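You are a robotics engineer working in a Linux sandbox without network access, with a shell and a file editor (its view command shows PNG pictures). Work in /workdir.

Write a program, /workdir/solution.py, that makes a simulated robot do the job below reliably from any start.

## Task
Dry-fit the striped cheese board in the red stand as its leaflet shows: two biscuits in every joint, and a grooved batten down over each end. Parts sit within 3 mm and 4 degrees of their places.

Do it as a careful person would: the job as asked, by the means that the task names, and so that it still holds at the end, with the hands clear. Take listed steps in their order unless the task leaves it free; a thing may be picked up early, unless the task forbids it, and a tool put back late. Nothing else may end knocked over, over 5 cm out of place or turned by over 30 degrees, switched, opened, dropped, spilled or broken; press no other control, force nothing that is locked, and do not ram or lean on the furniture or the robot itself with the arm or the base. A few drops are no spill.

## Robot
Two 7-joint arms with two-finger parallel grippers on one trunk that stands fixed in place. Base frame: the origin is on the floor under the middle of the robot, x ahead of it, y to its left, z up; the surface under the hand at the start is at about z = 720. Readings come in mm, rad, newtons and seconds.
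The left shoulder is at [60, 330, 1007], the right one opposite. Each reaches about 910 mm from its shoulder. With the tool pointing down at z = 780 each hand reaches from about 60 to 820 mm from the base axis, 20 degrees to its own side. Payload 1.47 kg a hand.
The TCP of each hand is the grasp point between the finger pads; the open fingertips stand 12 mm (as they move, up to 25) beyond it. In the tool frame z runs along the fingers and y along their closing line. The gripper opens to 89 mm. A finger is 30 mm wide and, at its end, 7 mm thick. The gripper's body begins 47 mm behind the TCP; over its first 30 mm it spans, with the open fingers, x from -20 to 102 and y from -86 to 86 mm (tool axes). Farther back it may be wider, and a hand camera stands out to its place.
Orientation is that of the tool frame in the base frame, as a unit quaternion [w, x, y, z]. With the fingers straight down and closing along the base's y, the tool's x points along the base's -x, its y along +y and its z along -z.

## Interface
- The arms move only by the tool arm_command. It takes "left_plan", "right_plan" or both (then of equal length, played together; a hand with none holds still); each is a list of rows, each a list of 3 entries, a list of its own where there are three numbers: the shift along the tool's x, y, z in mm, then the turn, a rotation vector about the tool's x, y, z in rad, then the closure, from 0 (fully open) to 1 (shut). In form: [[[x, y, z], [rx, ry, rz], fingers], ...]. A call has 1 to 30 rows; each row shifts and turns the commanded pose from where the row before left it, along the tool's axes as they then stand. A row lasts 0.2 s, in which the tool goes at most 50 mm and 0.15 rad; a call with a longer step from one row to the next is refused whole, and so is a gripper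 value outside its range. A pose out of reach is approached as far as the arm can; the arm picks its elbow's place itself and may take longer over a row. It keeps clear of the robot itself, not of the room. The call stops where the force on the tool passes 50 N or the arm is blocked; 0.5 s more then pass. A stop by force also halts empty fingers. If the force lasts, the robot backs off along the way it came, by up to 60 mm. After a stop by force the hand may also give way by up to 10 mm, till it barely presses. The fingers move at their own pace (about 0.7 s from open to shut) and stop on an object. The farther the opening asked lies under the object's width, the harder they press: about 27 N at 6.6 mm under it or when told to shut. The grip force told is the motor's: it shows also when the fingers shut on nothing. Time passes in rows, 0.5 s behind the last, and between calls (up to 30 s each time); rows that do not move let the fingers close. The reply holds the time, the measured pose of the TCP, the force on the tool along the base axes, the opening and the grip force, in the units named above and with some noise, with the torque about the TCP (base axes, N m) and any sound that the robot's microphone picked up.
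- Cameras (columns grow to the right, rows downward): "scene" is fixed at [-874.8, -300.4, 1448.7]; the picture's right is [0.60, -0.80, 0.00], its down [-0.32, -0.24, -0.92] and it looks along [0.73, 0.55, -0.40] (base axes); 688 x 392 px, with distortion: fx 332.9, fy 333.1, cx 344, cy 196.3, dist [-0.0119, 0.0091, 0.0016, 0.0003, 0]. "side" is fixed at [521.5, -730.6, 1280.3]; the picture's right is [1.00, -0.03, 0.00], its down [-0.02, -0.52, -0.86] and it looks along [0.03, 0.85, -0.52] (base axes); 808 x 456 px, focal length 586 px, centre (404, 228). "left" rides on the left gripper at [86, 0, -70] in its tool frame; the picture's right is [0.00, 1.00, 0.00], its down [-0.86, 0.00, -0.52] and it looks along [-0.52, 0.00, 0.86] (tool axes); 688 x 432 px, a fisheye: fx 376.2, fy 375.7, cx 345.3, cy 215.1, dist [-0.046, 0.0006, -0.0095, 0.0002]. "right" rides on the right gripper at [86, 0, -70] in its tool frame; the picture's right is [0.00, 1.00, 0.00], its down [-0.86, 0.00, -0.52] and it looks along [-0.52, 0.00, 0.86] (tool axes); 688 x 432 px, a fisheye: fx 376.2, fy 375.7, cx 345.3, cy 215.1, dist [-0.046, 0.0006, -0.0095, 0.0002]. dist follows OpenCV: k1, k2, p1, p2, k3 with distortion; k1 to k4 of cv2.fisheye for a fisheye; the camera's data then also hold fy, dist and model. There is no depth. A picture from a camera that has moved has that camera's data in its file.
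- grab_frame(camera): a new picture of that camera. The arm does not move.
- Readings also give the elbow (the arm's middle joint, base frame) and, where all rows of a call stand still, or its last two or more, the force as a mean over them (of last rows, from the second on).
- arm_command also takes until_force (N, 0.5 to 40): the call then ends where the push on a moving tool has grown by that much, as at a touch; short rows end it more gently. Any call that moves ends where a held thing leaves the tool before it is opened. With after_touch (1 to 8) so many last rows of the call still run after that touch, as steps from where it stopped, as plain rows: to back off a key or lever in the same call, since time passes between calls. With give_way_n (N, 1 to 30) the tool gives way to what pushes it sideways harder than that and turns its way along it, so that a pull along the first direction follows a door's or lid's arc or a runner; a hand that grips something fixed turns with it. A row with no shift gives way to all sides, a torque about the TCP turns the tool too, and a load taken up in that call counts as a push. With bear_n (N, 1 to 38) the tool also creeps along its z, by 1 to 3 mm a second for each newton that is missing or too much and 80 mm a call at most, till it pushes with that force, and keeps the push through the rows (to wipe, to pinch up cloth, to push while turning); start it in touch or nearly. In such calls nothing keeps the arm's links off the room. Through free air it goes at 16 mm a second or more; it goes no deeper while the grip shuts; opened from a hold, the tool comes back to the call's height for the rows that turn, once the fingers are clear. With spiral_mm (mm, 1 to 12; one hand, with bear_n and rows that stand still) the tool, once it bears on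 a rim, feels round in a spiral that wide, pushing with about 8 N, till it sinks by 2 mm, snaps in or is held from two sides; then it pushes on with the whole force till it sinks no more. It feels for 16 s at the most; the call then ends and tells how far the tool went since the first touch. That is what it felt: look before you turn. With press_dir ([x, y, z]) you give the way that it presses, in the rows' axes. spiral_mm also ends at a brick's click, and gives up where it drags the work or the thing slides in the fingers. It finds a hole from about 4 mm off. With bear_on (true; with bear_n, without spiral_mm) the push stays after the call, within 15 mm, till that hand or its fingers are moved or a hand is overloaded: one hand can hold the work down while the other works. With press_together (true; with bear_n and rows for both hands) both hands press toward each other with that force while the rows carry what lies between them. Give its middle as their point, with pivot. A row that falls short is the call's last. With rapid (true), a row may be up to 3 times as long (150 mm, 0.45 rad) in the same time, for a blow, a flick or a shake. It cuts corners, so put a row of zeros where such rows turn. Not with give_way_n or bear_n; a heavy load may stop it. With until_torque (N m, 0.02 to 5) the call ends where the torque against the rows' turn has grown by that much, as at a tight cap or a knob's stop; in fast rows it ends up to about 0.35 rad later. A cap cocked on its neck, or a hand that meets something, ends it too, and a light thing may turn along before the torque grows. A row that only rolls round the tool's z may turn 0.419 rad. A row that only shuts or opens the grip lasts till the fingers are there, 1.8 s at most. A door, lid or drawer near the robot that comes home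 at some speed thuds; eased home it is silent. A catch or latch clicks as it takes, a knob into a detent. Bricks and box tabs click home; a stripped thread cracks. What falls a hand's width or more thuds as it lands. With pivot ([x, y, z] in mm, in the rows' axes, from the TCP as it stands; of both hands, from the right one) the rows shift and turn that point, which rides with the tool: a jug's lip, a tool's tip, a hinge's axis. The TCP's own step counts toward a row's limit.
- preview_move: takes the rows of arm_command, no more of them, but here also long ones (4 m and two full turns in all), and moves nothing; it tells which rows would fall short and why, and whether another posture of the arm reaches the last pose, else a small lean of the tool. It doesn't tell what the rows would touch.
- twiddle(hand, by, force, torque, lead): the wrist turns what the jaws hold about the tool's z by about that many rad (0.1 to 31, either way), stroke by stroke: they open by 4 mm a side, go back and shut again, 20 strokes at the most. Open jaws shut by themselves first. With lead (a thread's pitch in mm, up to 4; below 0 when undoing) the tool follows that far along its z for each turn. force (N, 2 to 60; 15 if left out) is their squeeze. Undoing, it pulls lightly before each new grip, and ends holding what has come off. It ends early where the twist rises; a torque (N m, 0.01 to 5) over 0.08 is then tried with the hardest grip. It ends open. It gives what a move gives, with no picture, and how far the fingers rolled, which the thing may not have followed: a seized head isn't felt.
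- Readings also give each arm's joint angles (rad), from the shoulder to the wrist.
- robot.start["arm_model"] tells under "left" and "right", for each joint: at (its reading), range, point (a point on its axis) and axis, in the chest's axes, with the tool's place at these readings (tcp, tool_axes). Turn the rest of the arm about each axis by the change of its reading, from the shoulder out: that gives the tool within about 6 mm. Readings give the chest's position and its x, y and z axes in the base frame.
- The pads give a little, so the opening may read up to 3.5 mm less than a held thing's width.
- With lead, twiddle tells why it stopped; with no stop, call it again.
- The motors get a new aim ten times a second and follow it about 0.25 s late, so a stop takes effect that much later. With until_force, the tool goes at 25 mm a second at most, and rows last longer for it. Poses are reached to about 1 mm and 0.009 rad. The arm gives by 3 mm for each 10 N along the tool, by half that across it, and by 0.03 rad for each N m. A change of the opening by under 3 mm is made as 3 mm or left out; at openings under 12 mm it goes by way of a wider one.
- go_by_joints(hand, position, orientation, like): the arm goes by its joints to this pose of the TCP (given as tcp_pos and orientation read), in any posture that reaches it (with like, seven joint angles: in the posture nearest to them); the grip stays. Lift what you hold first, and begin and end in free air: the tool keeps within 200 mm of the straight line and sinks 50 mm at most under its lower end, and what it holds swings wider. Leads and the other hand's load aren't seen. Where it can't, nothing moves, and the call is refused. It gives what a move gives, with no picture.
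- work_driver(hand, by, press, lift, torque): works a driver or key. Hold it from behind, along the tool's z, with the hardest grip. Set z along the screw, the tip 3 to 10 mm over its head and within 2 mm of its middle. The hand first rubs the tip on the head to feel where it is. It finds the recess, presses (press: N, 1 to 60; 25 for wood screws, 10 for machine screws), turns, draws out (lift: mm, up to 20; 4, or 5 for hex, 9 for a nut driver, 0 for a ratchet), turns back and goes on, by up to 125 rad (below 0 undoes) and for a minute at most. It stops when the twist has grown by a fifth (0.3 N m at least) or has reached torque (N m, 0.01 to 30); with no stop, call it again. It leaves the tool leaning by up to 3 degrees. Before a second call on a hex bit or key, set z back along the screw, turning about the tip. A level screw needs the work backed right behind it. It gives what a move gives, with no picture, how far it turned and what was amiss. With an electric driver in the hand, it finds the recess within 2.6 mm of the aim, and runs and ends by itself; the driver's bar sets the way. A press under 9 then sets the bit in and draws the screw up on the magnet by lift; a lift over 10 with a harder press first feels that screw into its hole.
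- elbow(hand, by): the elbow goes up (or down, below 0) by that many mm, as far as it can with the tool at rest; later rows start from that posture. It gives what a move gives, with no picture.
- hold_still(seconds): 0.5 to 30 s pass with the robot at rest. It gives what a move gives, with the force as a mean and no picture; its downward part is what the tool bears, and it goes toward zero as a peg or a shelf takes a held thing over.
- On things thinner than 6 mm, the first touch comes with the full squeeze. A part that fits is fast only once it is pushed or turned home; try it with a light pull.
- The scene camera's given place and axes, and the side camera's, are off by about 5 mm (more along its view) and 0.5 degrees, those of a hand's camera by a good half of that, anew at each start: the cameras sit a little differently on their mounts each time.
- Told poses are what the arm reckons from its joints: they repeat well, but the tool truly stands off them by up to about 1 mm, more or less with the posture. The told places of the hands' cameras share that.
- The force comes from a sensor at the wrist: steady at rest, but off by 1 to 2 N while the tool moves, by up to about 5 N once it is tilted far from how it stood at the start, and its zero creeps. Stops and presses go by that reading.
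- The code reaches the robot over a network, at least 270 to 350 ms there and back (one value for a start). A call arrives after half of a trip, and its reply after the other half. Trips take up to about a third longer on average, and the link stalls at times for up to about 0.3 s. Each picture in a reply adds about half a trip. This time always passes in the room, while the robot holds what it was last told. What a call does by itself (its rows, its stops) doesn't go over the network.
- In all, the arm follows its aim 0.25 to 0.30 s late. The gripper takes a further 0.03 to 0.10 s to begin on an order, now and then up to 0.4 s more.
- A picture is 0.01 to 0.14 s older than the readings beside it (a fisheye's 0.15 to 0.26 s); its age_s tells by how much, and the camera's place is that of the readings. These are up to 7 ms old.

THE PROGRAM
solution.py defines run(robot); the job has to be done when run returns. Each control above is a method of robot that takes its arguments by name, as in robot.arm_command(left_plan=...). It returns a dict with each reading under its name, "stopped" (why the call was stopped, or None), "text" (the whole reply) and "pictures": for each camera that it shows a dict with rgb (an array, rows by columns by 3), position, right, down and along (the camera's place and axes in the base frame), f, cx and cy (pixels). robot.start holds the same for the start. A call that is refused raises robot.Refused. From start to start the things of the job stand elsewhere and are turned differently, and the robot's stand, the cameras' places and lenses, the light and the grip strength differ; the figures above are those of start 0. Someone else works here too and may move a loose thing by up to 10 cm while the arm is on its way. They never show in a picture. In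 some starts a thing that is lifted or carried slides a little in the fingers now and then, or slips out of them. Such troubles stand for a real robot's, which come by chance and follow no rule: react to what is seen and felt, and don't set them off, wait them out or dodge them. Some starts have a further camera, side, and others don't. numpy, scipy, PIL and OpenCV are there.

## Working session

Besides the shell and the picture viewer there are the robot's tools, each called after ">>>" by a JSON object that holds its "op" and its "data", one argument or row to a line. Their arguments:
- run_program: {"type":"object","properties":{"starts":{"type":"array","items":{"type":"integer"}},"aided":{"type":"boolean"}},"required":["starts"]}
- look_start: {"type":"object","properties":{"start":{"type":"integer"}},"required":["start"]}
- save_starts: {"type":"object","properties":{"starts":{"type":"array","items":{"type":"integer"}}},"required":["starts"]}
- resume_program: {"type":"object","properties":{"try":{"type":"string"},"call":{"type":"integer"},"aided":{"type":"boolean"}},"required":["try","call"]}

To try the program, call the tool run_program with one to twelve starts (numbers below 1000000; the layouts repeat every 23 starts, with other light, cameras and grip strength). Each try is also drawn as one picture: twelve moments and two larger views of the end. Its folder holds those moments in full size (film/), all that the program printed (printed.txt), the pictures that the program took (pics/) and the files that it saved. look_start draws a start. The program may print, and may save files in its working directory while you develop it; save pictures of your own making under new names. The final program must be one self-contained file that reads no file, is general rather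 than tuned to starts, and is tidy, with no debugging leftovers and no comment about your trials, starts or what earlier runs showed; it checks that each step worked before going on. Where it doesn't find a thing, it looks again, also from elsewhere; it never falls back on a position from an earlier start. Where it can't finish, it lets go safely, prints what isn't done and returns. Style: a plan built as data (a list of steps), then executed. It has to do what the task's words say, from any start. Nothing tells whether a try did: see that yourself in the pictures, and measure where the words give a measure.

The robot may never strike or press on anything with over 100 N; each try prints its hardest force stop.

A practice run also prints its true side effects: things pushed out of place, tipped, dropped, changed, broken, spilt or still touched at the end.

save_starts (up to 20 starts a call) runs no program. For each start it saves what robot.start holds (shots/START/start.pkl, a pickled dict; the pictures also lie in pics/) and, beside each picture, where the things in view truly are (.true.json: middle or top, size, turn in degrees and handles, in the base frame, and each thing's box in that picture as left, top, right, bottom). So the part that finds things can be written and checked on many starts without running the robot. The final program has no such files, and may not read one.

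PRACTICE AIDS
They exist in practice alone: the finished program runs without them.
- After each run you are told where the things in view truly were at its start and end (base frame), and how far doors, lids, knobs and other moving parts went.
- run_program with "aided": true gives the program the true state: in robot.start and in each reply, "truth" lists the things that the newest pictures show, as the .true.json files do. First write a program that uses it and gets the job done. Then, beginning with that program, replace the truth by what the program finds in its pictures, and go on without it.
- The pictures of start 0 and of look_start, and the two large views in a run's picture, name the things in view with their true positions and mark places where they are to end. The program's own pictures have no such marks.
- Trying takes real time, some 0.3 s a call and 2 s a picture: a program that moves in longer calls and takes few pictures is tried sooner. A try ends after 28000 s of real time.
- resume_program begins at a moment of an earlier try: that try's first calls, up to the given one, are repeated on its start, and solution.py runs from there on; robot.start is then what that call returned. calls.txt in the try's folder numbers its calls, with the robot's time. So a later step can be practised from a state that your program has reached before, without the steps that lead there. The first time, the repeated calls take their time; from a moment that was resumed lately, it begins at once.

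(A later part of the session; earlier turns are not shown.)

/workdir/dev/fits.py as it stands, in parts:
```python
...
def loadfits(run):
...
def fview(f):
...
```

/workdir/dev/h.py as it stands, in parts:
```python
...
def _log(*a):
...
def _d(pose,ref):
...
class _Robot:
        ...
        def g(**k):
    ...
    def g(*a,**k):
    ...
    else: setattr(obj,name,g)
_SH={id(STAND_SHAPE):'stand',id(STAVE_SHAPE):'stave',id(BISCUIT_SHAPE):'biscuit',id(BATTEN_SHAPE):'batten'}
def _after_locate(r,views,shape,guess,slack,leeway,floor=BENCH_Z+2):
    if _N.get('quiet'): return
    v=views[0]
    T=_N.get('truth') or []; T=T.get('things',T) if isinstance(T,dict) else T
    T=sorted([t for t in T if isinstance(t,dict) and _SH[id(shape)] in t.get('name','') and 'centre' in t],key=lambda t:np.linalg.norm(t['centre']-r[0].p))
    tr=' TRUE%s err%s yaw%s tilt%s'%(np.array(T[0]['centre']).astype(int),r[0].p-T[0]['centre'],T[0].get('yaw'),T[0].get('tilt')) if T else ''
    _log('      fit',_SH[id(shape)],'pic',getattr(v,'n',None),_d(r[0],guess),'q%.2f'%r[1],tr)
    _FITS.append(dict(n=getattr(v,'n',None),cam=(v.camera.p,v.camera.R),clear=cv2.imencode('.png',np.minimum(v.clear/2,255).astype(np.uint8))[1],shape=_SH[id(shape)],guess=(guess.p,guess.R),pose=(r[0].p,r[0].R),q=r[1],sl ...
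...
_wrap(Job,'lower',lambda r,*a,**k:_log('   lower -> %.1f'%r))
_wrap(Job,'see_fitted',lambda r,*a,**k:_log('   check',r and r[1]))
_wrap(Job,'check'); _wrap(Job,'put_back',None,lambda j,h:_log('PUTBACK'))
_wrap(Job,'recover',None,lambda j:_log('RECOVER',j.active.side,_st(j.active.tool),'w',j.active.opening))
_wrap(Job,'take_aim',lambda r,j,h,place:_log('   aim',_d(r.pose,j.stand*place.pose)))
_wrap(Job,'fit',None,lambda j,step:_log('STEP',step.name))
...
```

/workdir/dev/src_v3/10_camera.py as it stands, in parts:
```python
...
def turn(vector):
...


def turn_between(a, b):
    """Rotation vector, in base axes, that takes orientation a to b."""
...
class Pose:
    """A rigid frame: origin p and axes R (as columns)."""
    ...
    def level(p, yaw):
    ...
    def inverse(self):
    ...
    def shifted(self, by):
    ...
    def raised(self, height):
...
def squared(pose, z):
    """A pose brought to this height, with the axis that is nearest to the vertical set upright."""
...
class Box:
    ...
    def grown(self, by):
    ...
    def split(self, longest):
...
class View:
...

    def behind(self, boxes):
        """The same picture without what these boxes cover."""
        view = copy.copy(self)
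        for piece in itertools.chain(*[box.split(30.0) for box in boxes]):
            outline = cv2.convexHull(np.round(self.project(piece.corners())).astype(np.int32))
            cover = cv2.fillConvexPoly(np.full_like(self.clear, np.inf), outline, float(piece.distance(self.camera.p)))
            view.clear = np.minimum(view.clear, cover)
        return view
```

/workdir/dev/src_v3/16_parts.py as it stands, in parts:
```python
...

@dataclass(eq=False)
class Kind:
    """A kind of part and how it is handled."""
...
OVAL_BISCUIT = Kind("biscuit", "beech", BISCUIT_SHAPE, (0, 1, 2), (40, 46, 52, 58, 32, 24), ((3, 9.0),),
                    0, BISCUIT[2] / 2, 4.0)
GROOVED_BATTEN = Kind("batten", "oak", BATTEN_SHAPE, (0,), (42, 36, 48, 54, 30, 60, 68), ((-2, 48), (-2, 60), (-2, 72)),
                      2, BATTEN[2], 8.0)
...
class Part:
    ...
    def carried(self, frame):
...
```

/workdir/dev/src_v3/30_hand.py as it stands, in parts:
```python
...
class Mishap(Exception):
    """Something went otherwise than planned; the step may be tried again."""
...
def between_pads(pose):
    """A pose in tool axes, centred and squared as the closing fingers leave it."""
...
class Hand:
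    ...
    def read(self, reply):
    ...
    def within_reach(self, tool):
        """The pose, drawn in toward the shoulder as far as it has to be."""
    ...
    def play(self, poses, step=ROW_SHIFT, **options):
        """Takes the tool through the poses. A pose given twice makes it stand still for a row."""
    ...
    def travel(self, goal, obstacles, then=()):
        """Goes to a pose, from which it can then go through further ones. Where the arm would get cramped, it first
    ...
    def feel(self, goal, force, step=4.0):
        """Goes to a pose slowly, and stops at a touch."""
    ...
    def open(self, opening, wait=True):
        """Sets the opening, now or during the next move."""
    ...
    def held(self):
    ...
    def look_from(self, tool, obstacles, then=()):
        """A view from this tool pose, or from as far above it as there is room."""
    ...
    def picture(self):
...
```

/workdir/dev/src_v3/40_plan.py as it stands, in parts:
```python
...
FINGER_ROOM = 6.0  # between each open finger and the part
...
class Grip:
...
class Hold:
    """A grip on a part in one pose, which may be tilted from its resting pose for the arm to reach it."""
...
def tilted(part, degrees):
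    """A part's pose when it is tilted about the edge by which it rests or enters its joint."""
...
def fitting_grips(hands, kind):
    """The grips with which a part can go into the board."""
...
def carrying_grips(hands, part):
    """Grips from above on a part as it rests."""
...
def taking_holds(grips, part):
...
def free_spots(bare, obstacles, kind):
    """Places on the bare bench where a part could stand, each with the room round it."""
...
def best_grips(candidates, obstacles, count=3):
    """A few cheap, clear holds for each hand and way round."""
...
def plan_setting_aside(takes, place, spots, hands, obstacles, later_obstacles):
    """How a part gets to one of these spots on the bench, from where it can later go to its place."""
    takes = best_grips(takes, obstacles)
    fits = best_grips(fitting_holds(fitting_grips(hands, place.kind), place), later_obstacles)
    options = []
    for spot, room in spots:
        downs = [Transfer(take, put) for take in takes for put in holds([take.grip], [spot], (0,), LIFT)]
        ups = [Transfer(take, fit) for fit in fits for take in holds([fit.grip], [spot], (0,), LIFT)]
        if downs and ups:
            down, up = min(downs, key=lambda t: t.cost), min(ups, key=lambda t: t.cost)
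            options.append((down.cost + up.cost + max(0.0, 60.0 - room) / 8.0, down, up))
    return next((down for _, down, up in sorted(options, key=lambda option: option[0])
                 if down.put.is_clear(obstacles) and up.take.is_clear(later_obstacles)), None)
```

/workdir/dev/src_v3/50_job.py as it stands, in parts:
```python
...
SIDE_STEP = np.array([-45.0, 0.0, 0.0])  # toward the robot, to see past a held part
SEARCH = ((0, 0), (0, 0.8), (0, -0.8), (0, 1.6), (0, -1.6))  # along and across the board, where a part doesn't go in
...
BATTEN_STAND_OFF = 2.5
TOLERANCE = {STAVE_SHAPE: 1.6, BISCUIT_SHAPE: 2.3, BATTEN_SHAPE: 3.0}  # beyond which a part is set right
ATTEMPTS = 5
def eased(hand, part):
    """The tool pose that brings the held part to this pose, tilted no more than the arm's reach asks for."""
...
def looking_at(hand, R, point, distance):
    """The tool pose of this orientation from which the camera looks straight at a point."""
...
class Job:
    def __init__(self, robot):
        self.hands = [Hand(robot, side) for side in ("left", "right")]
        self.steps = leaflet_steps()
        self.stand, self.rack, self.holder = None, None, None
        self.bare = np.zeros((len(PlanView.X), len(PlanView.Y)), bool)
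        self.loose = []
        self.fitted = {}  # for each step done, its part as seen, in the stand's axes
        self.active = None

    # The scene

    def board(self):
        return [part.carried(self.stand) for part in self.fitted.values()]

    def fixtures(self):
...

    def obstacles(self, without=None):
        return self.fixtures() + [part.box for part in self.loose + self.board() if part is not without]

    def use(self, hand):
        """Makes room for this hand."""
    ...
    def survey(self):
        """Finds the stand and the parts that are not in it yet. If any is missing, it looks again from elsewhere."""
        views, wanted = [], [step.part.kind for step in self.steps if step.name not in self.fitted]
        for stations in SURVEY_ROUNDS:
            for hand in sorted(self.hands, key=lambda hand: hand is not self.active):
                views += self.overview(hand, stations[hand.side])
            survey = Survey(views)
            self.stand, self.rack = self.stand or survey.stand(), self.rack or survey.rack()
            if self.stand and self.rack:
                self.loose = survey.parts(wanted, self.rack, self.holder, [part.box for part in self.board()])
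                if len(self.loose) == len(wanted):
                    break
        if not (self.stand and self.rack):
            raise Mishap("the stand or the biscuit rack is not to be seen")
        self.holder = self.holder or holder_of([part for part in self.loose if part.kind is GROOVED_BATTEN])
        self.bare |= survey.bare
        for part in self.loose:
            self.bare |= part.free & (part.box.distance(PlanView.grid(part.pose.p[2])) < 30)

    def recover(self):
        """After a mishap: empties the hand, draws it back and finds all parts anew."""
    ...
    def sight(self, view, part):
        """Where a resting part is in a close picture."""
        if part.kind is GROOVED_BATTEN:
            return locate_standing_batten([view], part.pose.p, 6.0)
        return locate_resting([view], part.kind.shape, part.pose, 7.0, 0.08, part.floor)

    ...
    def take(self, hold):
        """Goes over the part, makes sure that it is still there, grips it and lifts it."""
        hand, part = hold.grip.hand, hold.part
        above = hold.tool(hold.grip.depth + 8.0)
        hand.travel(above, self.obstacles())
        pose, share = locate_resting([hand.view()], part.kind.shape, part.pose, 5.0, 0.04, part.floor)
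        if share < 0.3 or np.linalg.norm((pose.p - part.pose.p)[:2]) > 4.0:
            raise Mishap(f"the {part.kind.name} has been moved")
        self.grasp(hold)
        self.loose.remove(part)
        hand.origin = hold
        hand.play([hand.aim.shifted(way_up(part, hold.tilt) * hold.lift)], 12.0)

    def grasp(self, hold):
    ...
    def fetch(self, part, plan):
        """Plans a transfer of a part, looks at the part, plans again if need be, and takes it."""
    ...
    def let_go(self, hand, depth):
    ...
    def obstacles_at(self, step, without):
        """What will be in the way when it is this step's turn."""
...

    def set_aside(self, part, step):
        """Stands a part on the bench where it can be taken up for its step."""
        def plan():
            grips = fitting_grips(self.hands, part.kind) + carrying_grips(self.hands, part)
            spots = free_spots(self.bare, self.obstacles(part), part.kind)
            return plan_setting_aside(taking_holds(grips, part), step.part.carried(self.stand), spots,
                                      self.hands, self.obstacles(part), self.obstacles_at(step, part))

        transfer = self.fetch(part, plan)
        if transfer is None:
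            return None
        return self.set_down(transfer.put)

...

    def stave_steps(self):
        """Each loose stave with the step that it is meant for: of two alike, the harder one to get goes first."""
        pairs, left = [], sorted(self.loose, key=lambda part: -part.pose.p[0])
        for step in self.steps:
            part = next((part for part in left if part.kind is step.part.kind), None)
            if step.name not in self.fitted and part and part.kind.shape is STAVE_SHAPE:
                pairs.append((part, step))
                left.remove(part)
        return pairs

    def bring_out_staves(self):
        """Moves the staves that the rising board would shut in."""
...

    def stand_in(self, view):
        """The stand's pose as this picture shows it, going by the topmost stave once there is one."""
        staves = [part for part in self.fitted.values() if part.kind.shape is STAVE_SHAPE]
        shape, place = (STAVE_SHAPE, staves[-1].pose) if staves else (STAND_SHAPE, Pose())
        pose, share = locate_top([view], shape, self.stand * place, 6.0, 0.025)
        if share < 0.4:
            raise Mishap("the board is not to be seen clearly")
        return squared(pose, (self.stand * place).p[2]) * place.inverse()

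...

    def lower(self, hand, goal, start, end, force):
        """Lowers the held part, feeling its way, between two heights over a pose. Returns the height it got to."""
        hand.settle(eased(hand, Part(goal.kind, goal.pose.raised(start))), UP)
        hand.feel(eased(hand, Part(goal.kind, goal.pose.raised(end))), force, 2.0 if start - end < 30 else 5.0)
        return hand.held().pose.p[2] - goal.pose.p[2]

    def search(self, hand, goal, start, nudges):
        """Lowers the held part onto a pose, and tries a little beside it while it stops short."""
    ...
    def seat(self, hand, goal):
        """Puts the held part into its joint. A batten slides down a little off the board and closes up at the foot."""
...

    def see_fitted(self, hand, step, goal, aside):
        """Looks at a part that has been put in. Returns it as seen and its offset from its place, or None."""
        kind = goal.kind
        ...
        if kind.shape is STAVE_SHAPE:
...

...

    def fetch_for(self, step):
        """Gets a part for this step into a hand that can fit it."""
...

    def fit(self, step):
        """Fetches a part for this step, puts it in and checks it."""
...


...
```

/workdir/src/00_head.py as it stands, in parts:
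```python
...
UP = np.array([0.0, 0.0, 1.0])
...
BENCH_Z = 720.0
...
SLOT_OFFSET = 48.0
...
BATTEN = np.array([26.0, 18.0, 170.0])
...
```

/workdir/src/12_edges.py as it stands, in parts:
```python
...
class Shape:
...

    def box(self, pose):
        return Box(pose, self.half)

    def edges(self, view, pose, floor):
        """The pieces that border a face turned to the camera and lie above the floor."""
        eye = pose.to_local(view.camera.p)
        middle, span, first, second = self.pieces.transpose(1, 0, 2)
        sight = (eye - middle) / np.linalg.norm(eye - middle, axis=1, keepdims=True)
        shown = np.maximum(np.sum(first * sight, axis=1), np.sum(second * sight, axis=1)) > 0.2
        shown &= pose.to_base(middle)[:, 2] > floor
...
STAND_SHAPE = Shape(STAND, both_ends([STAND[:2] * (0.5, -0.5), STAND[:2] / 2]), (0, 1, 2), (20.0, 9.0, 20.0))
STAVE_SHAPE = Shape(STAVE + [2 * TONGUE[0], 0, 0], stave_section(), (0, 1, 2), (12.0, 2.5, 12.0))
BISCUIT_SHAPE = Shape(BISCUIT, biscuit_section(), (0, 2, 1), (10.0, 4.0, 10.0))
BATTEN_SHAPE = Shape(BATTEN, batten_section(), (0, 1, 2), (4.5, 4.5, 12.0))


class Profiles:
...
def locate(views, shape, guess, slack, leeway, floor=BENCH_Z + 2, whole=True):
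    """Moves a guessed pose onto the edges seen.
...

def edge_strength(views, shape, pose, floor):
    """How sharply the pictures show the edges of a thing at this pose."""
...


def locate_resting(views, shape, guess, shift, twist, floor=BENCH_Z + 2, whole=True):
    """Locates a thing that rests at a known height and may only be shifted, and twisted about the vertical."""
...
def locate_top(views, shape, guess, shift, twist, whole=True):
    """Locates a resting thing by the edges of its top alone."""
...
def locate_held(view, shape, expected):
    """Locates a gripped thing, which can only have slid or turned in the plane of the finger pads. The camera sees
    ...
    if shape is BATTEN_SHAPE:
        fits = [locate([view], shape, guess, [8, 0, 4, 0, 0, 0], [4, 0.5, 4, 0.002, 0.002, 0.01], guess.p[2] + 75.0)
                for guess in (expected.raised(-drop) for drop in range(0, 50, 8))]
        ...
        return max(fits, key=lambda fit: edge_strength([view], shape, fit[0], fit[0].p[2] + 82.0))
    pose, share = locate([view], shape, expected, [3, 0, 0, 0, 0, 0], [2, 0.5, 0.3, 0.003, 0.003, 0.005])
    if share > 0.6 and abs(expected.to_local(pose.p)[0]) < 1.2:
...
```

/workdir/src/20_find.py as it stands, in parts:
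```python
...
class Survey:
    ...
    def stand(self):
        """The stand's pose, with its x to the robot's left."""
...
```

```bash
cd /workdir; python3 - <<'E'
def sub(f,a,b,n=1):
    s=open('src/'+f).read(); assert s.count(a)>=1,(f,a); open('src/'+f,'w').write(s.replace(a,b) if n==0 else s.replace(a,b,n))
s=open('src/12_edges.py').read()
a=s.index('        fits = [locate([view], shape, guess, [8, 0, 4'); b=s.index('    pose, share = locate([view], shape, expected, [3, 0')
s=s[:a]+'''        views, guesses = [view.uncovered()], [expected.raised(-drop) for drop in range(0, 50, 8)]
        fits = [locate(views, BATTEN_END, guess, [8, 0, 4, 0, 0, 0], [4, 0.5, 4, 0.002, 0.002, 0.01]) for guess in guesses]
        if DEBUG: print([(round(f[0].p[2]-expected.p[2]), round(edge_strength(views, BATTEN_END, f[0]))) for f in fits])
        return max(fits, key=lambda fit: edge_strength(views, BATTEN_END, fit[0]))
'''+s[b:]
open('src/12_edges.py','w').write(s)
sub('12_edges.py','def edge_strength(views, shape, pose, floor):','def edge_strength(views, shape, pose, floor=BENCH_Z + 2):')
sub('12_edges.py','''    def box(self, pose):
        return Box(pose, self.half)
''','''    def box(self, pose):
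        return Box(pose, self.half)

    def only(self, wanted):
        """The shape with just those edge pieces whose middles pass a test."""
        shape = copy.copy(self)
        shape.pieces = self.pieces[wanted(*self.pieces[:, 0].T)]
        return shape
''')
sub('12_edges.py','''(4.5, 4.5, 12.0))
''','''(4.5, 4.5, 12.0))
BATTEN_END = BATTEN_SHAPE.only(lambda x, y, z: (z > BATTEN[2] / 2 - 1) & ((x < 1 - BATTEN[0] / 2) | (abs(y) > BATTEN[1] / 2 - 1)))
''')
sub('10_camera.py','''    def behind(self, boxes):''','''    def uncovered(self):
        view = copy.copy(self)
        view.clear = np.full_like(self.clear, np.inf)
        return view

    def behind(self, boxes):''')
E
python3 dev/t15.py | grep -v stave | paste - - | sed 's/old.*new//' | cut -c1-150
```

```text
[(0, 47), (0, 47), (-10, 34), (-23, 18), (-39, 18), (-43, 18), (-45, 18)]	start1 236 batten  [-0.8 -0.2 -0.1] [ 0. -0. 10.] 0.92
[(0, 47), (0, 47), (-8, 33), (-28, 16), (-32, 16), (-58, 15), (-55, 15)]	start1 277 batten  [-0.6 -0.2 -0.1] [ 0.  0. -3.] 1.00
[(0, 47), (0, 47), (-9, 34), (-21, 21), (-33, 21), (-41, 20), (-57, 20)]	start4 231 batten  [-0.4  0.2 -0.5] [-0.  0. -7.] 1.00
[(0, 45), (0, 45), (-16, 31), (-16, 31), (-48, 13), (-47, 13), (-45, 14)]	start4 263 batten  [-0.4  0.3 -0.3] [-0.  0. -4.] 1.00
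[(0, 49), (0, 49), (0, 49), (-30, 20), (-30, 20), (-30, 20), (-58, 19)]	start9 234 batten  [ 0.2  0.  -0.5] [-0.  0. -2.] 1.00
[(-1, 46), (-1, 46), (-7, 34), (-32, 15), (-32, 15), (-53, 15), (-53, 15)]	start9 271 batten  [ 0.6  0.2 -0.6] [-0.  0. -2.] 1.00
[(0, 49), (0, 49), (-7, 40), (-21, 21), (-31, 18), (-40, 20), (-55, 18)]	start23 255 batten  [-0. -0.  0.] [0. 0. 4.] 1.00
[(-1, 41), (-1, 41), (-1, 41), (-18, 17), (-33, 14), (-52, 14), (-52, 14)]	start23 293 batten  [ 1.2 -0.1 -1. ] [0. 0. 2.] 1.00
[(-1, 43), (-1, 43), (-7, 31), (-32, 14), (-32, 14), (-39, 14), (-39, 14)]	start23 337 batten  [ 1.2  0.2 -0.8] [-0.  0. -6.] 1.00
[(-1, 41), (-1, 41), (-21, 13), (-25, 14), (-43, 12), (-44, 12), (-56, 13)]	start23 408 batten  [ 0.9  0.1 -0.8] [-0.  0.  2.] 1.00
[(1, 50), (1, 50), (-24, 27), (-32, 27), (-38, 29), (-38, 29), (-58, 28)]	start26 255 batten  [0.  0.3 0.7] [-1. -0.  1.] 1.00
[(-1, 52), (-1, 52), (-8, 40), (-23, 24), (-26, 22), (-39, 24), (-54, 20)]	start26 296 batten  [-1.3 -0.2 -0.9] [0. 0. 1.] 1.00
[(0, 52), (0, 52), (-12, 35), (-12, 35), (-32, 21), (-41, 21), (-57, 12)]	start28 281 batten  [-0.4  0.5  0.4] [-1.  0. -4.] 1.00
[(0, 48), (0, 48), (0, 48), (-29, 16), (-30, 16), (-41, 19), (-55, 16)]	start28 315 batten  [-0.1  0.1 -0.5] [-0.  0.  0.] 1.00
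[(-8, 27), (-27, 48), (-27, 48), (-27, 48), (-27, 48), (-27, 48), (-45, 33)]	start33 257 batten  [  3.5   0.2 -27.4] [-0.  0. -4.] 1.00
[(-7, 31), (-27, 50), (-27, 50), (-27, 50), (-27, 50), (-27, 50), (-37, 35)]	start33 278 batten  [  3.9   0.  -27.3] [0. 0. 4.] 1.00
[(-1, 46), (-1, 46), (-1, 46), (-24, 19), (-30, 18), (-30, 18), (-61, 17)]	start36 251 batten  [-0.2  0.1 -0.5] [-0.  0. -7.] 0.92
[(-1, 44), (-1, 44), (-7, 33), (-21, 17), (-43, 17), (-43, 17), (-52, 16)]	start36 285 batten  [ 0.6 -0.1 -0.5] [0. 0. 5.] 1.00
[(-1, 49), (-1, 49), (-1, 49), (-31, 21), (-33, 22), (-43, 23), (-43, 23)]	start38 263 batten  [ 1.2  0.1 -1. ] [-0.  0.  1.] 1.00
[(0, 47), (0, 47), (-17, 32), (-16, 32), (-45, 16), (-39, 18), (-39, 18)]	start38 300 batten  [ 0.5  0.4 -0.1] [-0.  0.  0.] 1.00
[(0, 50), (0, 50), (-11, 35), (-22, 21), (-33, 20), (-43, 20), (-43, 20)]	start40 256 batten  [ 0.2 -0.2 -0.2] [0. 0. 9.] 1.00
[(0, 47), (0, 47), (-8, 34), (-22, 18), (-43, 18), (-44, 18), (-44, 18)]	start40 294 batten  [ 0.3 -0.3 -0.1] [0. 0. 4.] 1.00
[(0, 51), (0, 51), (-12, 35), (-34, 20), (-33, 20), (-42, 21), (-54, 20)]	start41 271 batten  [-0.1  0.1  0.3] [-0.  0.  0.] 0.92
[(0, 50), (0, 50), (-9, 38), (-32, 21), (-35, 22), (-39, 22), (-51, 21)]	start41 310 batten  [ 2.1 -0.2 -0.4] [0. 0. 6.] 1.00
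[(0, 50), (0, 50), (-7, 37), (-29, 20), (-27, 19), (-48, 19), (-49, 19)]	start41 408 batten  [-0.3  0.2  0.2] [-0.  0. -0.] 0.92
[(0, 48), (0, 48), (-14, 33), (-34, 19), (-39, 20), (-52, 18), (-52, 18)]	start43 275 batten  [-0.3  0.2 -0.3] [-0. -0. -4.] 0.92
[(1, 44), (1, 44), (-12, 28), (-12, 28), (-42, 16), (-42, 16), (-42, 16)]	start43 313 batten  [-0.1 -0.3  1.2] [ 0.  0. -4.] 1.00
[(0, 48), (0, 48), (0, 48), (-33, 17), (-31, 17), (-54, 16), (-54, 16)]	start46 264 batten  [-0.1  0.   0.1] [-0.  0.  2.] 0.92
[(0, 48), (0, 48), (-7, 35), (-23, 17), (-33, 17), (-40, 19), (-58, 17)]	start46 301 batten  [ 0.1 -0.1  0.1] [ 0.  0. 10.] 0.92
[(0, 48), (0, 48), (-10, 30), (-25, 27), (-25, 27), (-33, 26), (-63, 24)]	start49 256 batten  [0.4 0.4 0. ] [-1.  0. -3.] 1.00
[(0, 48), (0, 48), (-7, 37), (-29, 22), (-40, 23), (-40, 23), (-54, 20)]	start49 294 batten  [-0.6 -0.1 -0.1] [ 0. -0.  1.] 1.00
```

```bash
cd /workdir; cat > dev/t16.py <<'E'
__name__='x'
exec(open('/workdir/dev/fits.py').read())
DEBUG=0
for d in sorted(glob.glob('/workdir/runs/015_*')):
    r=d.split('/')[-1]; F=loadfits(r); aims={int(l.split()[0]) for l in open(d+'/log.txt') if ' aim d' in l}
    for n in sorted(aims):
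        f=[f for f in F if f['n']==n][0]
        if f['shape']=='batten':
            v=fview(f); g=Pose(*f['guess']); p,q=locate_held(v,BATTEN_SHAPE,g)
            p2,q2=locate([v.uncovered()],BATTEN_END,p,np.zeros(6),[30,.5,4,.002,.3,.01]); e=g.inverse()*p2
            print(r[9:],n,e.p.round(1),(1000*Rotation.from_matrix(e.R).as_rotvec()).round()[1],'%.2f'%q2,end=' | ')
E
python3 dev/t16.py
```

```text
23 255 [-1.1 -0.  -0. ] 13.0 1.00 | 23 293 [-0.2 -0.1 -1.1] 17.0 1.00 | 23 337 [ 0.9  0.2 -0.8] 4.0 1.00 | 23 408 [-1.7  0.1 -0.8] 32.0 1.00 | 26 255 [0.7 0.3 0.7] -8.0 1.00 | 26 296 [-3.9 -0.2 -0.9] 31.0 1.00 | 28 281 [-2.5  0.5  0.4] 26.0 1.00 | 28 315 [-0.7  0.1 -0.5] 7.0 1.00 | 33 257 [  1.1   0.2 -27.3] 28.0 0.92 | 33 278 [ -2.5  -0.  -27. ] 76.0 1.00 | 36 251 [-0.9  0.1 -0.5] 9.0 0.92 | 36 285 [-2.9 -0.2 -0.6] 42.0 1.00 | 38 263 [-2.6  0.2 -1. ] 44.0 1.00 | 38 300 [-2.3  0.4 -0.2] 33.0 1.00 | 40 256 [-0.9 -0.2 -0.2] 14.0 1.00 | 40 294 [-2.4 -0.3 -0.1] 32.0 1.00 | 41 271 [-0.2  0.1  0.3] 2.0 0.92 | 41 310 [-0.7 -0.2 -0.5] 33.0 1.00 | 41 408 [-3.4  0.2  0.2] 37.0 0.92 | 43 275 [ 1.1  0.2 -0.2] -18.0 0.92 | 43 313 [-4.1 -0.3  1.2] 49.0 1.00 | 46 264 [-0.1  0.   0.1] 1.0 0.92 | 46 301 [-1.7 -0.1  0.1] 21.0 0.92 | 49 256 [0.2 0.3 0. ] 3.0 1.00 | 49 294 [ 5.3 -0.1  0.4] -69.0 1.00 | 
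```

```bash
cd /workdir; python3 - <<'E'
def sub(f,a,b,n=1):
    s=open('src/'+f).read(); assert s.count(a)>=1,(f,a); open('src/'+f,'w').write(s.replace(a,b) if n==0 else s.replace(a,b,n))
def between(f,a,b,new):
    s=open('src/'+f).read(); i=s.index(a); j=s.index(b,i) if b else len(s); open('src/'+f,'w').write(s[:i]+new+s[j:])
s=open('src/12_edges.py').read(); s=''.join(l for l in s.splitlines(True) if 'if DEBUG' not in l); open('src/12_edges.py','w').write(s)
J='50_job.py'
sub(J,'TOLERANCE = {STAVE_SHAPE: 1.6, BISCUIT_SHAPE: 2.3, BATTEN_SHAPE: 3.0}','FOLLOW = 0.4  # the share of its offset across the board that a stave passes on to the next\nTOLERANCE = {STAVE_SHAPE: 1.6, BISCUIT_SHAPE: 2.3, BATTEN_SHAPE: 2.2}')
sub(J,'''        self.fitted = {}  # for each step done, its part as seen, in the stand's axes
''','''        self.fitted = {}  # for each step done, its part as seen, in the stand's axes
        self.put_in = {}  # for each step whose part has gone in, the hold by which it did
''')
sub(J,'''    def board(self):
        return [part.carried(self.stand) for part in self.fitted.values()]
''','''    def board(self, without=None):
        """The parts that have been put in."""
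        return [self.fitted.get(step, step.part).carried(self.stand) for step in self.put_in if step is not without]

    def open_steps(self):
        return [step for step in self.steps if step not in self.fitted]
''')
sub('16_parts.py','''@dataclass
class Step:''','''@dataclass(eq=False)
class Step:''')
sub(J,"views, wanted = [], [step.part.kind for step in self.steps if step.name not in self.fitted]","views, wanted = [], [step.part.kind for step in self.open_steps()]")
sub(J,'''        return locate_resting([view], part.kind.shape, part.pose, 7.0, 0.08, part.floor)''','''        shift = (min(25.0, part.kind.shape.half[0] / 3), 7.0, 7.0)
        return locate_resting([view], part.kind.shape, part.pose, shift, 0.08, part.floor)''')
sub(J,"pose, share = locate_resting([hand.view()], part.kind.shape, part.pose, 5.0, 0.04, part.floor)","pose, share = locate_resting([hand.view()], part.kind.shape, part.pose, 5.0, 0.04, part.floor, whole=False)")
between(J,'    def set_aside(','    def stave_steps','''    def plan_aside(self, takes, part, step):
        obstacles = self.obstacles(part)
        return plan_setting_aside(takes, step.part.carried(self.stand), free_spots(self.bare, obstacles, part.kind),
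                                  self.hands, obstacles, self.obstacles_at(step, part))

    def set_aside(self, part, step):
        """Stands a part on the bench where it can be taken up for its step."""
        def plan():
            grips = fitting_grips(self.hands, part.kind) + carrying_grips(self.hands, part)
            return self.plan_aside(best_grips(taking_holds(grips, part), self.obstacles(part)), part, step)

        transfer = self.fetch(part, plan)
        return transfer and self.set_down(transfer.put)

    def set_down(self, hold, height=15.0):
        hand, spot = hold.grip.hand, hold.part
        tool = tilted(spot, hold.tilt) * hand.load.pose.inverse()
        hand.travel(tool.raised(height), self.obstacles(), [tool])
        hand.feel(tool.raised(-6.0), 3.0, 2.0)
        moved = Part(spot.kind, squared(hand.held().pose, spot.pose.p[2]), free=True)
        self.loose.append(moved)
        self.let_go(hand, hold.grip.depth)
        return moved

    def put_back(self, hand):
        """Puts a held biscuit back in the rack, and another part on the bench."""
        hold, kind = hand.origin, hand.load.kind
        hand.play([hand.within_reach(hand.aim.raised(min(kind.travel + 20.0, 1100.0 - hand.aim.p[2])))], 12.0)
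        if kind is OVAL_BISCUIT:
            hand.travel(eased(hand, Part(kind, hold.part.pose.raised(30.0))), self.obstacles())
            self.search(hand, hold.part, 26.0, SEARCH)
            return self.let_go(hand, hold.grip.depth)
        grip = Grip(hand, hand.load.pose.inverse(), hold.grip.width, hold.grip.depth, 0.0)
        step = next(step for step in self.open_steps() if step.part.kind is kind)
        transfer = self.plan_aside([Hold(grip, hand.held(), 0, 0.0, 0.0)], hand.load, step)
        if transfer is None and not hold.part.free:
            raise Mishap(f"there is no room to put the {kind.name} down")
        self.set_down(transfer.put if transfer else hold, 45.0)

''')
sub(J,"if step.name not in self.fitted and part and","if step not in self.fitted and part and")
between(J,'    def stand_in(','    def lower(','''    def stand_in(self, view, step):
        """The stand's pose as this picture shows it."""
        view = view.behind([part.box for part in self.board(without=step)])
        pose, share = locate_top([view], STAND_SHAPE, self.stand, 4.0, 0.015, whole=False)
        return squared(pose, self.stand.p[2]) if share > 0.4 else self.stand

    def seat_in(self, view, step):
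        """The stand's axes as the joint for this step has them in this picture. A biscuit goes by the stave under it;
        a stave does so in part, to keep the board from wandering off the stand's middle."""
        staves = [done for done in self.fitted if done.part.kind.shape is STAVE_SHAPE]
        if not staves or step.part.kind is GROOVED_BATTEN:
            return self.stand_in(view, step)
        top, meant = self.fitted[staves[-1]].pose, staves[-1].part.pose
        pose, share = locate_top([view], STAVE_SHAPE, self.stand * top, 5.0, 0.025, whole=False)
        if share < 0.4:
            raise Mishap("the board is not to be seen clearly")
        follow = 1.0 if step.part.kind is OVAL_BISCUIT else FOLLOW
        return squared(pose, (self.stand * meant).p[2]) * top.inverse() * Pose.level([0, follow * top.p[1], 0], follow * top.yaw)

    def take_aim(self, hold, step):
        """Looks at the held part and the board together. Returns the part at its place, as seen."""
        hand, kind, pose = hold.grip.hand, hold.part.kind, hold.part.pose
        beside = SIDE_STEP + UP * (kind.travel + 14.0)
        if kind is OVAL_BISCUIT:
            back = -hold.tool().R[:, 2] @ self.stand.R[:, 0]
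            beside = UP * 55.0 + self.stand.R[:, 0] * (math.copysign(SLOT_OFFSET, back) - step.part.pose.p[0])
        way_in = [eased(hand, Part(kind, pose.raised(height))) for height in np.linspace(kind.travel + 4.0, 0, 3)]
        view = hand.look_from(pose.shifted(beside) * hand.load.pose.inverse(), self.obstacles(), way_in)
        expected = hand.held().pose
        seen, share = locate_held(view, kind.shape, expected)
        if share > 0.4:
            hand.load.pose = between_pads(hand.tool.inverse() * seen)
        if share <= 0.4 or (kind is GROOVED_BATTEN and np.linalg.norm(seen.p - expected.p) > 4.0):
            raise Mishap(f"the {kind.name} has slid in the fingers")
        return hold.part.carried(self.seat_in(view.behind([hand.held().box.grown(1.5)]), step) * self.stand.inverse())

''')
between(J,'    def see_fitted(','    def fetch_for(','''    def see_fitted(self, step, aside):
        """Looks at a part that has been put in. Returns its pose and its place as seen, or None."""
        hold = self.put_in[step]
        hand, kind, meant = hold.grip.hand, hold.part.kind, hold.part
        top = meant.pose.raised(kind.shape.half[2]).p
        tool = looking_at(hand, hold.tool().R, top, 215.0 if kind.shape is STAVE_SHAPE else 170.0)
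        view = hand.look_from(tool.shifted(SIDE_STEP * aside), self.obstacles())
        axes = (self.seat_in if kind is OVAL_BISCUIT else self.stand_in)(view.behind([meant.box]), step)
        place = axes * self.stand.inverse() * meant.pose
        if kind is OVAL_BISCUIT:
            pose, share = locate([view], kind.shape, place, [4, 0.6, 0, 0, 0, 0], [3, 0.4, 0.7, 0.02, 0.02, 0.004], place.p[2] - 1.0)
        else:
            pose, share = locate_top([view], kind.shape, place, (8.0, 4.0, 4.0), 0.03)
        return (squared(pose, place.p[2]), place) if share > 0.4 else None

    def check(self, step):
        """Makes sure that a part sits in its place, and sets it right where two looks show that it doesn't."""
        hold, kind = self.put_in[step], step.part.kind
        self.use(hold.grip.hand)
        hold.grip.hand.open(hold.grip.width + 2 * FINGER_ROOM, wait=False)
        for tries_left in (2, 1, 0):
            looks = []
            for aside in (2.0, 1.0, 1.5) if kind is OVAL_BISCUIT else (0.0, 1.0, 0.5):
                look = self.see_fitted(step, aside) if len(looks) < 2 else None
                if look:
                    seen, place = look
                    offset, twist = (seen.p - place.p) @ self.stand.R, turn_between(place.R, seen.R)
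                    if abs(offset[0]) < (TOLERANCE[kind.shape] if tries_left else 3.0):
                        self.fitted[step] = Part(kind, Pose(step.part.pose.p + offset, turn(twist) @ step.part.pose.R))
                        return
                    looks.append((Part(kind, seen), offset[0]))
            if not looks or not tries_left:
                break
            self.set_right(step, *looks[0])
        raise Mishap(f"the {kind.name} is not seen in its place")

    def set_right(self, step, part, offset):
        """Takes hold of a part in the board again and moves it back along the board by its offset."""
        hold = Hold(self.put_in[step].grip, part, self.put_in[step].tilt, 0.0, 0.0)
        hand = hold.grip.hand
        hand.travel(hold.tool(hold.grip.depth + 8.0), self.obstacles(step=step))
        self.grasp(hold)
        hand.play([hand.aim.raised(4.0)])
        self.lower(hand, Part(part.kind, part.pose.shifted(-offset * self.stand.R[:, 0])), 4.0, -6.0, part.kind.push)
        self.let_go(hand, hold.grip.depth)

''')
sub(J,'''    def obstacles(self, without=None):
        return self.fixtures() + [part.box for part in self.loose + self.board() if part is not without]
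''','''    def obstacles(self, without=None):
        """Everything on the bench but a loose part or that of a step."""
        return self.fixtures() + [part.box for part in self.loose + self.board(without) if part is not without]
''')
sub(J,'self.obstacles(step=step)','self.obstacles(step)')
between(J,'    def fit(self, step):',None,'''    def insert(self, step):
        """Fetches a part for this step and puts it in."""
        if step.part.kind.shape is STAVE_SHAPE:
            self.bring_out_staves()
        hold = self.fetch_for(step)
        hand, kind = hold.grip.hand, step.part.kind
        for _ in range(2):
            goal = self.take_aim(hold, step)
            if self.seat(hand, goal):
                self.put_in[step] = hold
                return self.let_go(hand, hold.grip.depth)
            hand.play([eased(hand, Part(kind, goal.pose.raised(kind.travel + 10.0)))], 12.0)
        raise Mishap(f"the {kind.name} does not go in")

    def fit(self, step):
        """Does a step and checks it. A part that went in counts as fallen out again if none is missing on the bench."""
        kind = step.part.kind
        if [part.kind for part in self.loose].count(kind) == [other.part.kind for other in self.open_steps()].count(kind):
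            self.put_in.pop(step, None)
        if step not in self.put_in:
            self.insert(step)
        self.check(step)


def run(robot):
    job = Job(robot)
    plan = [("bring the hands to the bench", job.get_ready),
            ("find the parts", job.survey),
            *[(f"fit {step.name}", functools.partial(job.fit, step)) for step in job.steps],
            ("see that the first batten has stayed in its place", functools.partial(job.check, job.steps[-2])),
            ("take the hands away", job.get_ready)]
    for done, (name, action) in enumerate(plan):
        for attempt in range(ATTEMPTS):
            try:
                if attempt:
                    job.recover()
                action()
                break
            except (Mishap, robot.Refused) as trouble:
                print(f"{name}: {trouble}")
        else:
            for last_action in (job.clear_hand, job.get_ready):
                with contextlib.suppress(Mishap, robot.Refused):
                    last_action()
            print("Not done: " + "; ".join(name for name, _ in plan[done:]))
            return
    print("The board is dry-fitted.")
''')
sub('40_plan.py','''    takes = best_grips(takes, obstacles)
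''','')
s=open('dev/h.py').read()
s=s.replace("lambda r,*a,**k:_log('   check',r and r[1]))","lambda r,j,*a,**k:_log('   check',r and (r[0].p-r[1].p)@j.stand.R))")
s=s.replace("lambda r,j,h,place:_log('   aim',_d(r.pose,j.stand*place.pose)))","lambda r,j,hold,step:_log('   aim',(r.pose.p-hold.part.pose.p)@j.stand.R,'%.0f'%(1000*turn_between(hold.part.pose.R,r.pose.R)[2])))")
s=s.replace("floor=BENCH_Z+2):","floor=BENCH_Z+2,whole=True):").replace("id(BATTEN_SHAPE):'batten'","id(BATTEN_SHAPE):'batten',id(BATTEN_END):'batten'")
open('dev/h.py','w').write(s)
E
cat dev/fake.py; cat dev/all.sh
```

```text
# kinematic stand-in robot: tests planning and motion without pictures
__name__='x'
exec(open('/workdir/dev/t11.py').read())
from kin import Kin
class Fake:
    class Refused(Exception): pass
    def __init__(s,n):
        s.start=pickle.load(open(f'/workdir/shots/{n}/start.pkl','rb')); st=s.start
        s.K={h:Kin(st['arm_model'][h],np.array(st['chest position'])) for h in('left','right')}
        s.q={h:np.array(st[h+'_joint angles']) for h in s.K}; s.w={h:88.8 for h in s.K}; s.width={h:0 for h in s.K}
        s.aim={h:Pose(*s.K[h].fk(s.q[h])[:2]) for h in s.K}; s.t=0; s.events=[]; s.step=''
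        s.start=dict(st,**s.reply())
    def reply(s):
        d={'stopped':None}
        for h in s.K:
            p,R=s.K[h].fk(s.q[h])[:2]; x,y,z,w=Rotation.from_matrix(R).as_quat()
            d.update({h+'_tcp_pos':p,h+'_orientation':[w,x,y,z],h+'_ft_force':[0,0,0],h+'_gripper_width':s.w[h],h+'_joint angles':s.q[h]})
        return d
    def arm_command(s,**k):
        for h in s.K:
            worst=0
            for sh,rv,c in k.get(h+'_plan',[]):
                assert np.linalg.norm(sh)<=50 and np.linalg.norm(rv)<=.15
                s.t+=.2; s.w[h]=max((1-c)*89,s.width[h])
                for _ in range(2):
                    s.aim[h]=s.aim[h]*Pose(np.array(sh)/2,turn(np.array(rv)/2)) if _==0 else end
                    if _==0: end=(s.aim[h]*Pose(np.array(sh)/2,turn(np.array(rv)/2)).inverse())*Pose(sh,turn(rv))
                    s.q[h],e=s.K[h].ik(s.aim[h].p,s.aim[h].R,s.q[h],25)
                worst=max(worst,e)
            if worst>3: s.events.append(f'SHORT {h[0]} {worst:.0f} [{s.step}] {s.q[h].round(1)}')
        s.t+=.9
        return s.reply()
    def elbow(s,hand,by):
        a=(s.q[hand][0]-s.q[hand][2])/2; p,R=s.K[hand].fk(s.q[hand])[:2]
        if s.q[hand][5]>0: s.q[hand],_=s.K[hand].ik(p,R,REST_POSTURE+[a,0,-a,0,0,0,0])
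        return s.reply()
    def go_by_joints(s,hand,position,orientation,like):
        R=q2R(orientation); q,e=s.K[hand].ik(np.array(position),R,like)
        P=np.array([s.K[hand].fk(x)[0] for x in np.linspace(s.q[hand],q,20)]); line=np.linspace(P[0],P[-1],60)
        sink=min(P[0,2],P[-1,2])-P[:,2].min(); off=np.linalg.norm(P[:,None]-line,axis=2).min(1).max()
        if sink>45 or off>180: s.events.append(f'REFUSED {sink:.0f} {off:.0f} {s.q[hand].round(1)}'); raise s.Refused()
        s.q[hand]=q; s.aim[hand]=Pose(position,R); s.t+=4
        s.events.append(f'J{hand[0]}{like[0]:.1f}')
        return s.reply()
class DV:
    def behind(s,b): return s
Hand.view=lambda s,*a:DV()
def locate(views,shape,guess,*a,**k): return guess,1.0
Job.sight=lambda s,view,part:(part.pose,1.0)
_shut=Hand.shut
def shut(h,part,width): h.robot.width[h.side]=width; _shut(h,part,width); h.robot.width[h.side]=width
Hand.shut=shut
_open=Hand.open
def opn(h,*a,**k): h.robot.width[h.side]=0; _open(h,*a,**k)
Hand.open=opn
def survey(j):
    for hand in j.hands:
        j.use(hand); hand.open(FULL_OPENING)
        for *p,le in SURVEY_ROUNDS[0][hand.side]: hand.travel(Pose(p,orientation(0,0,math.radians(le))),j.obstacles())
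    m=mk(LAY); j.stand,j.rack,j.holder,j.loose,j.bare=m.stand,m.rack,m.holder,m.loose,m.bare
    for p in j.loose:
        if p.kind is GROOVED_BATTEN: p.pose=Pose.level([round(p.pose.p[0],-1),round(p.pose.p[1],-1),811],np.pi/2)
Job.survey=survey
_fit=Job.fit
def fit(j,step): j.hands[0].robot.step=step.name; return _fit(j,step)
Job.fit=fit
_aside=Job.set_aside
def aside(j,part,step):
    r=_aside(j,part,step); j.hands[0].robot.events.append('P'+part.kind.name[:3]+(str(r.pose.p[:2].round())+'%d'%np.degrees(r.pose.yaw) if r else '-none')); return r
Job.set_aside=aside
if os.environ.get('PATCH'): exec(os.environ['PATCH'])
for LAY in map(int,sys.argv[1:]):
    r=Fake((LAY+int(os.environ.get('SHIFT',0)))%23); t=time.time(); run(r); print(LAY,'t %d cpu %d'%(r.t,time.time()-t),' '.join(r.events),flush=True)
cd /workdir; (python3 dev/fake.py 0 1 2 3 4 5 6 7 8 9 10 11 > /tmp/a.txt 2>&1 &  python3 dev/fake.py 12 13 14 15 16 17 18 19 20 21 22 > /tmp/b.txt 2>&1; wait); cat /tmp/a.txt /tmp/b.txt | cut -c1-500
```

```bash
cd /workdir; python3 - <<'E'
def sub(f,a,b,n=1):
    s=open(f).read(); assert s.count(a)>=1,(f,a); open(f,'w').write(s.replace(a,b))
J='src/50_job.py'
sub(J,'''    def stand_in(self, view, step):
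        """The stand's pose as this picture shows it."""
        view = view.behind([part.box for part in self.board(without=step)])''','''    def stand_in(self, view):
        """The stand's pose as this picture shows it."""
        view = view.behind([part.box for part in self.board()])''')
sub(J,'''        staves = [done for done in self.fitted if done.part.kind.shape is STAVE_SHAPE]
        if not staves or step.part.kind is GROOVED_BATTEN:
            return self.stand_in(view, step)
        top, meant = self.fitted[staves[-1]].pose, staves[-1].part.pose
        pose, share = locate_top([view], STAVE_SHAPE, self.stand * top, 5.0, 0.025, whole=False)''','''        staves = [part.pose for part in self.fitted.values() if part.kind.shape is STAVE_SHAPE]
        if not staves or step.part.kind is GROOVED_BATTEN:
            return self.stand_in(view)
        top, expected = staves[-1], self.stand * staves[-1]
        pose, share = locate_top([view], STAVE_SHAPE, expected, 5.0, 0.025, whole=False)''')
sub(J,"squared(pose, (self.stand * meant).p[2])","squared(pose, expected.p[2])")
sub(J,"(self.seat_in if kind is OVAL_BISCUIT else self.stand_in)(view.behind([meant.box]), step)","self.seat_in(view.behind([meant.box]), step) if kind is OVAL_BISCUIT else self.stand_in(view)")
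sub('dev/fake.py',"    def behind(s,b): return s\n","    def behind(s,b): return s\n    def uncovered(s): return s\nedge_strength=lambda *a:0\n")
E
time bash dev/all.sh | grep -v "^The board"; dev/build.sh dev/h.py
```

```text
0 t 479 cpu 8 Jr-0.1 Jl-0.1 Pbat[570.   0.]-119
1 t 464 cpu 8 Jr-0.1 Jr-0.1 Jl-0.1 Jr-0.1 Pbat[570.   0.]-119
2 t 480 cpu 8 Jr-0.1 Jr-0.1 Jl-0.1 Jl-0.1 Pbat[570.  40.]59
3 t 487 cpu 8 Jr-0.1 Jr-0.1 Jr-0.1 Jr-0.1 Jl-0.1 Jr-0.1 Jr-0.1 Pbat[570.  20.]-119
4 t 464 cpu 7 Jr-0.1 Pbat[570.  40.]59 Jl-0.1
5 t 467 cpu 7 Jl-0.1 Jr-0.1 Pbat[570.  -0.]-119
6 t 466 cpu 7 Jl-0.1 Pbat[570.  -0.]-119
7 t 469 cpu 7 Jl-0.1 Jr-0.1 Pbat[570.  40.]59
8 t 483 cpu 7 Jr-0.1 Jl-0.1 Jr-0.1 Pbat[570. -50.]-119
9 t 456 cpu 6 Jr-0.1 Pbat[570.  -0.]-119
10 t 492 cpu 8 Pche[600. -30.]60 Jr-0.1 Jr-0.1 Jr-0.1 Jl-0.1 Pbat[570.  -0.]-119
11 t 454 cpu 7 Jr-0.1 Jr-0.1 Jr-0.1 Jr-0.1 Jr-0.1 Pbat[570.  -0.]-119
12 t 478 cpu 8 Jr-0.1 Pbat[570.   0.]-119 Jl-0.1
13 t 478 cpu 8 Jr-0.1 Jr-0.1 Jl-0.1 Pbat[570.  -0.]-119
14 t 479 cpu 8 Jl-0.1 Jr-0.1 Pbat[570.  -0.]-119
15 t 478 cpu 8 Pche[530. 210.]90 Jr-0.1 Pbat[570.  30.]59 Jr-0.1
16 t 480 cpu 7 Jl-0.1 Jr-0.1 Pbat[570.  40.]59 Jr-0.1
17 t 465 cpu 7 Jr-0.1 Pbat[570.  10.]-119
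18 t 476 cpu 7 Jl-0.1 Jr-0.1 Pbat[570.  -0.]-119
19 t 537 cpu 8 Jl-0.1 Jr-0.1 Jr-0.1 Jl-0.1 Jl-0.1 Jl-0.1 Pbat[610. -80.]89 Jr-0.1 Pbat[640.   0.]29 Jl-0.1
20 t 475 cpu 7 Jl-0.1 Jr-0.1 Jl-0.1 Pbat[570.  10.]-119
21 t 486 cpu 8 Pche[610.  30.]60 Jl-0.1 Jr-0.1 Pbat[570.  -0.]-119
22 t 460 cpu 7 Jl-0.1 Jr-0.1 Pbat[570.   0.]-119
real	1m33.010s
user	2m58.352s
sys	0m2.095s
```

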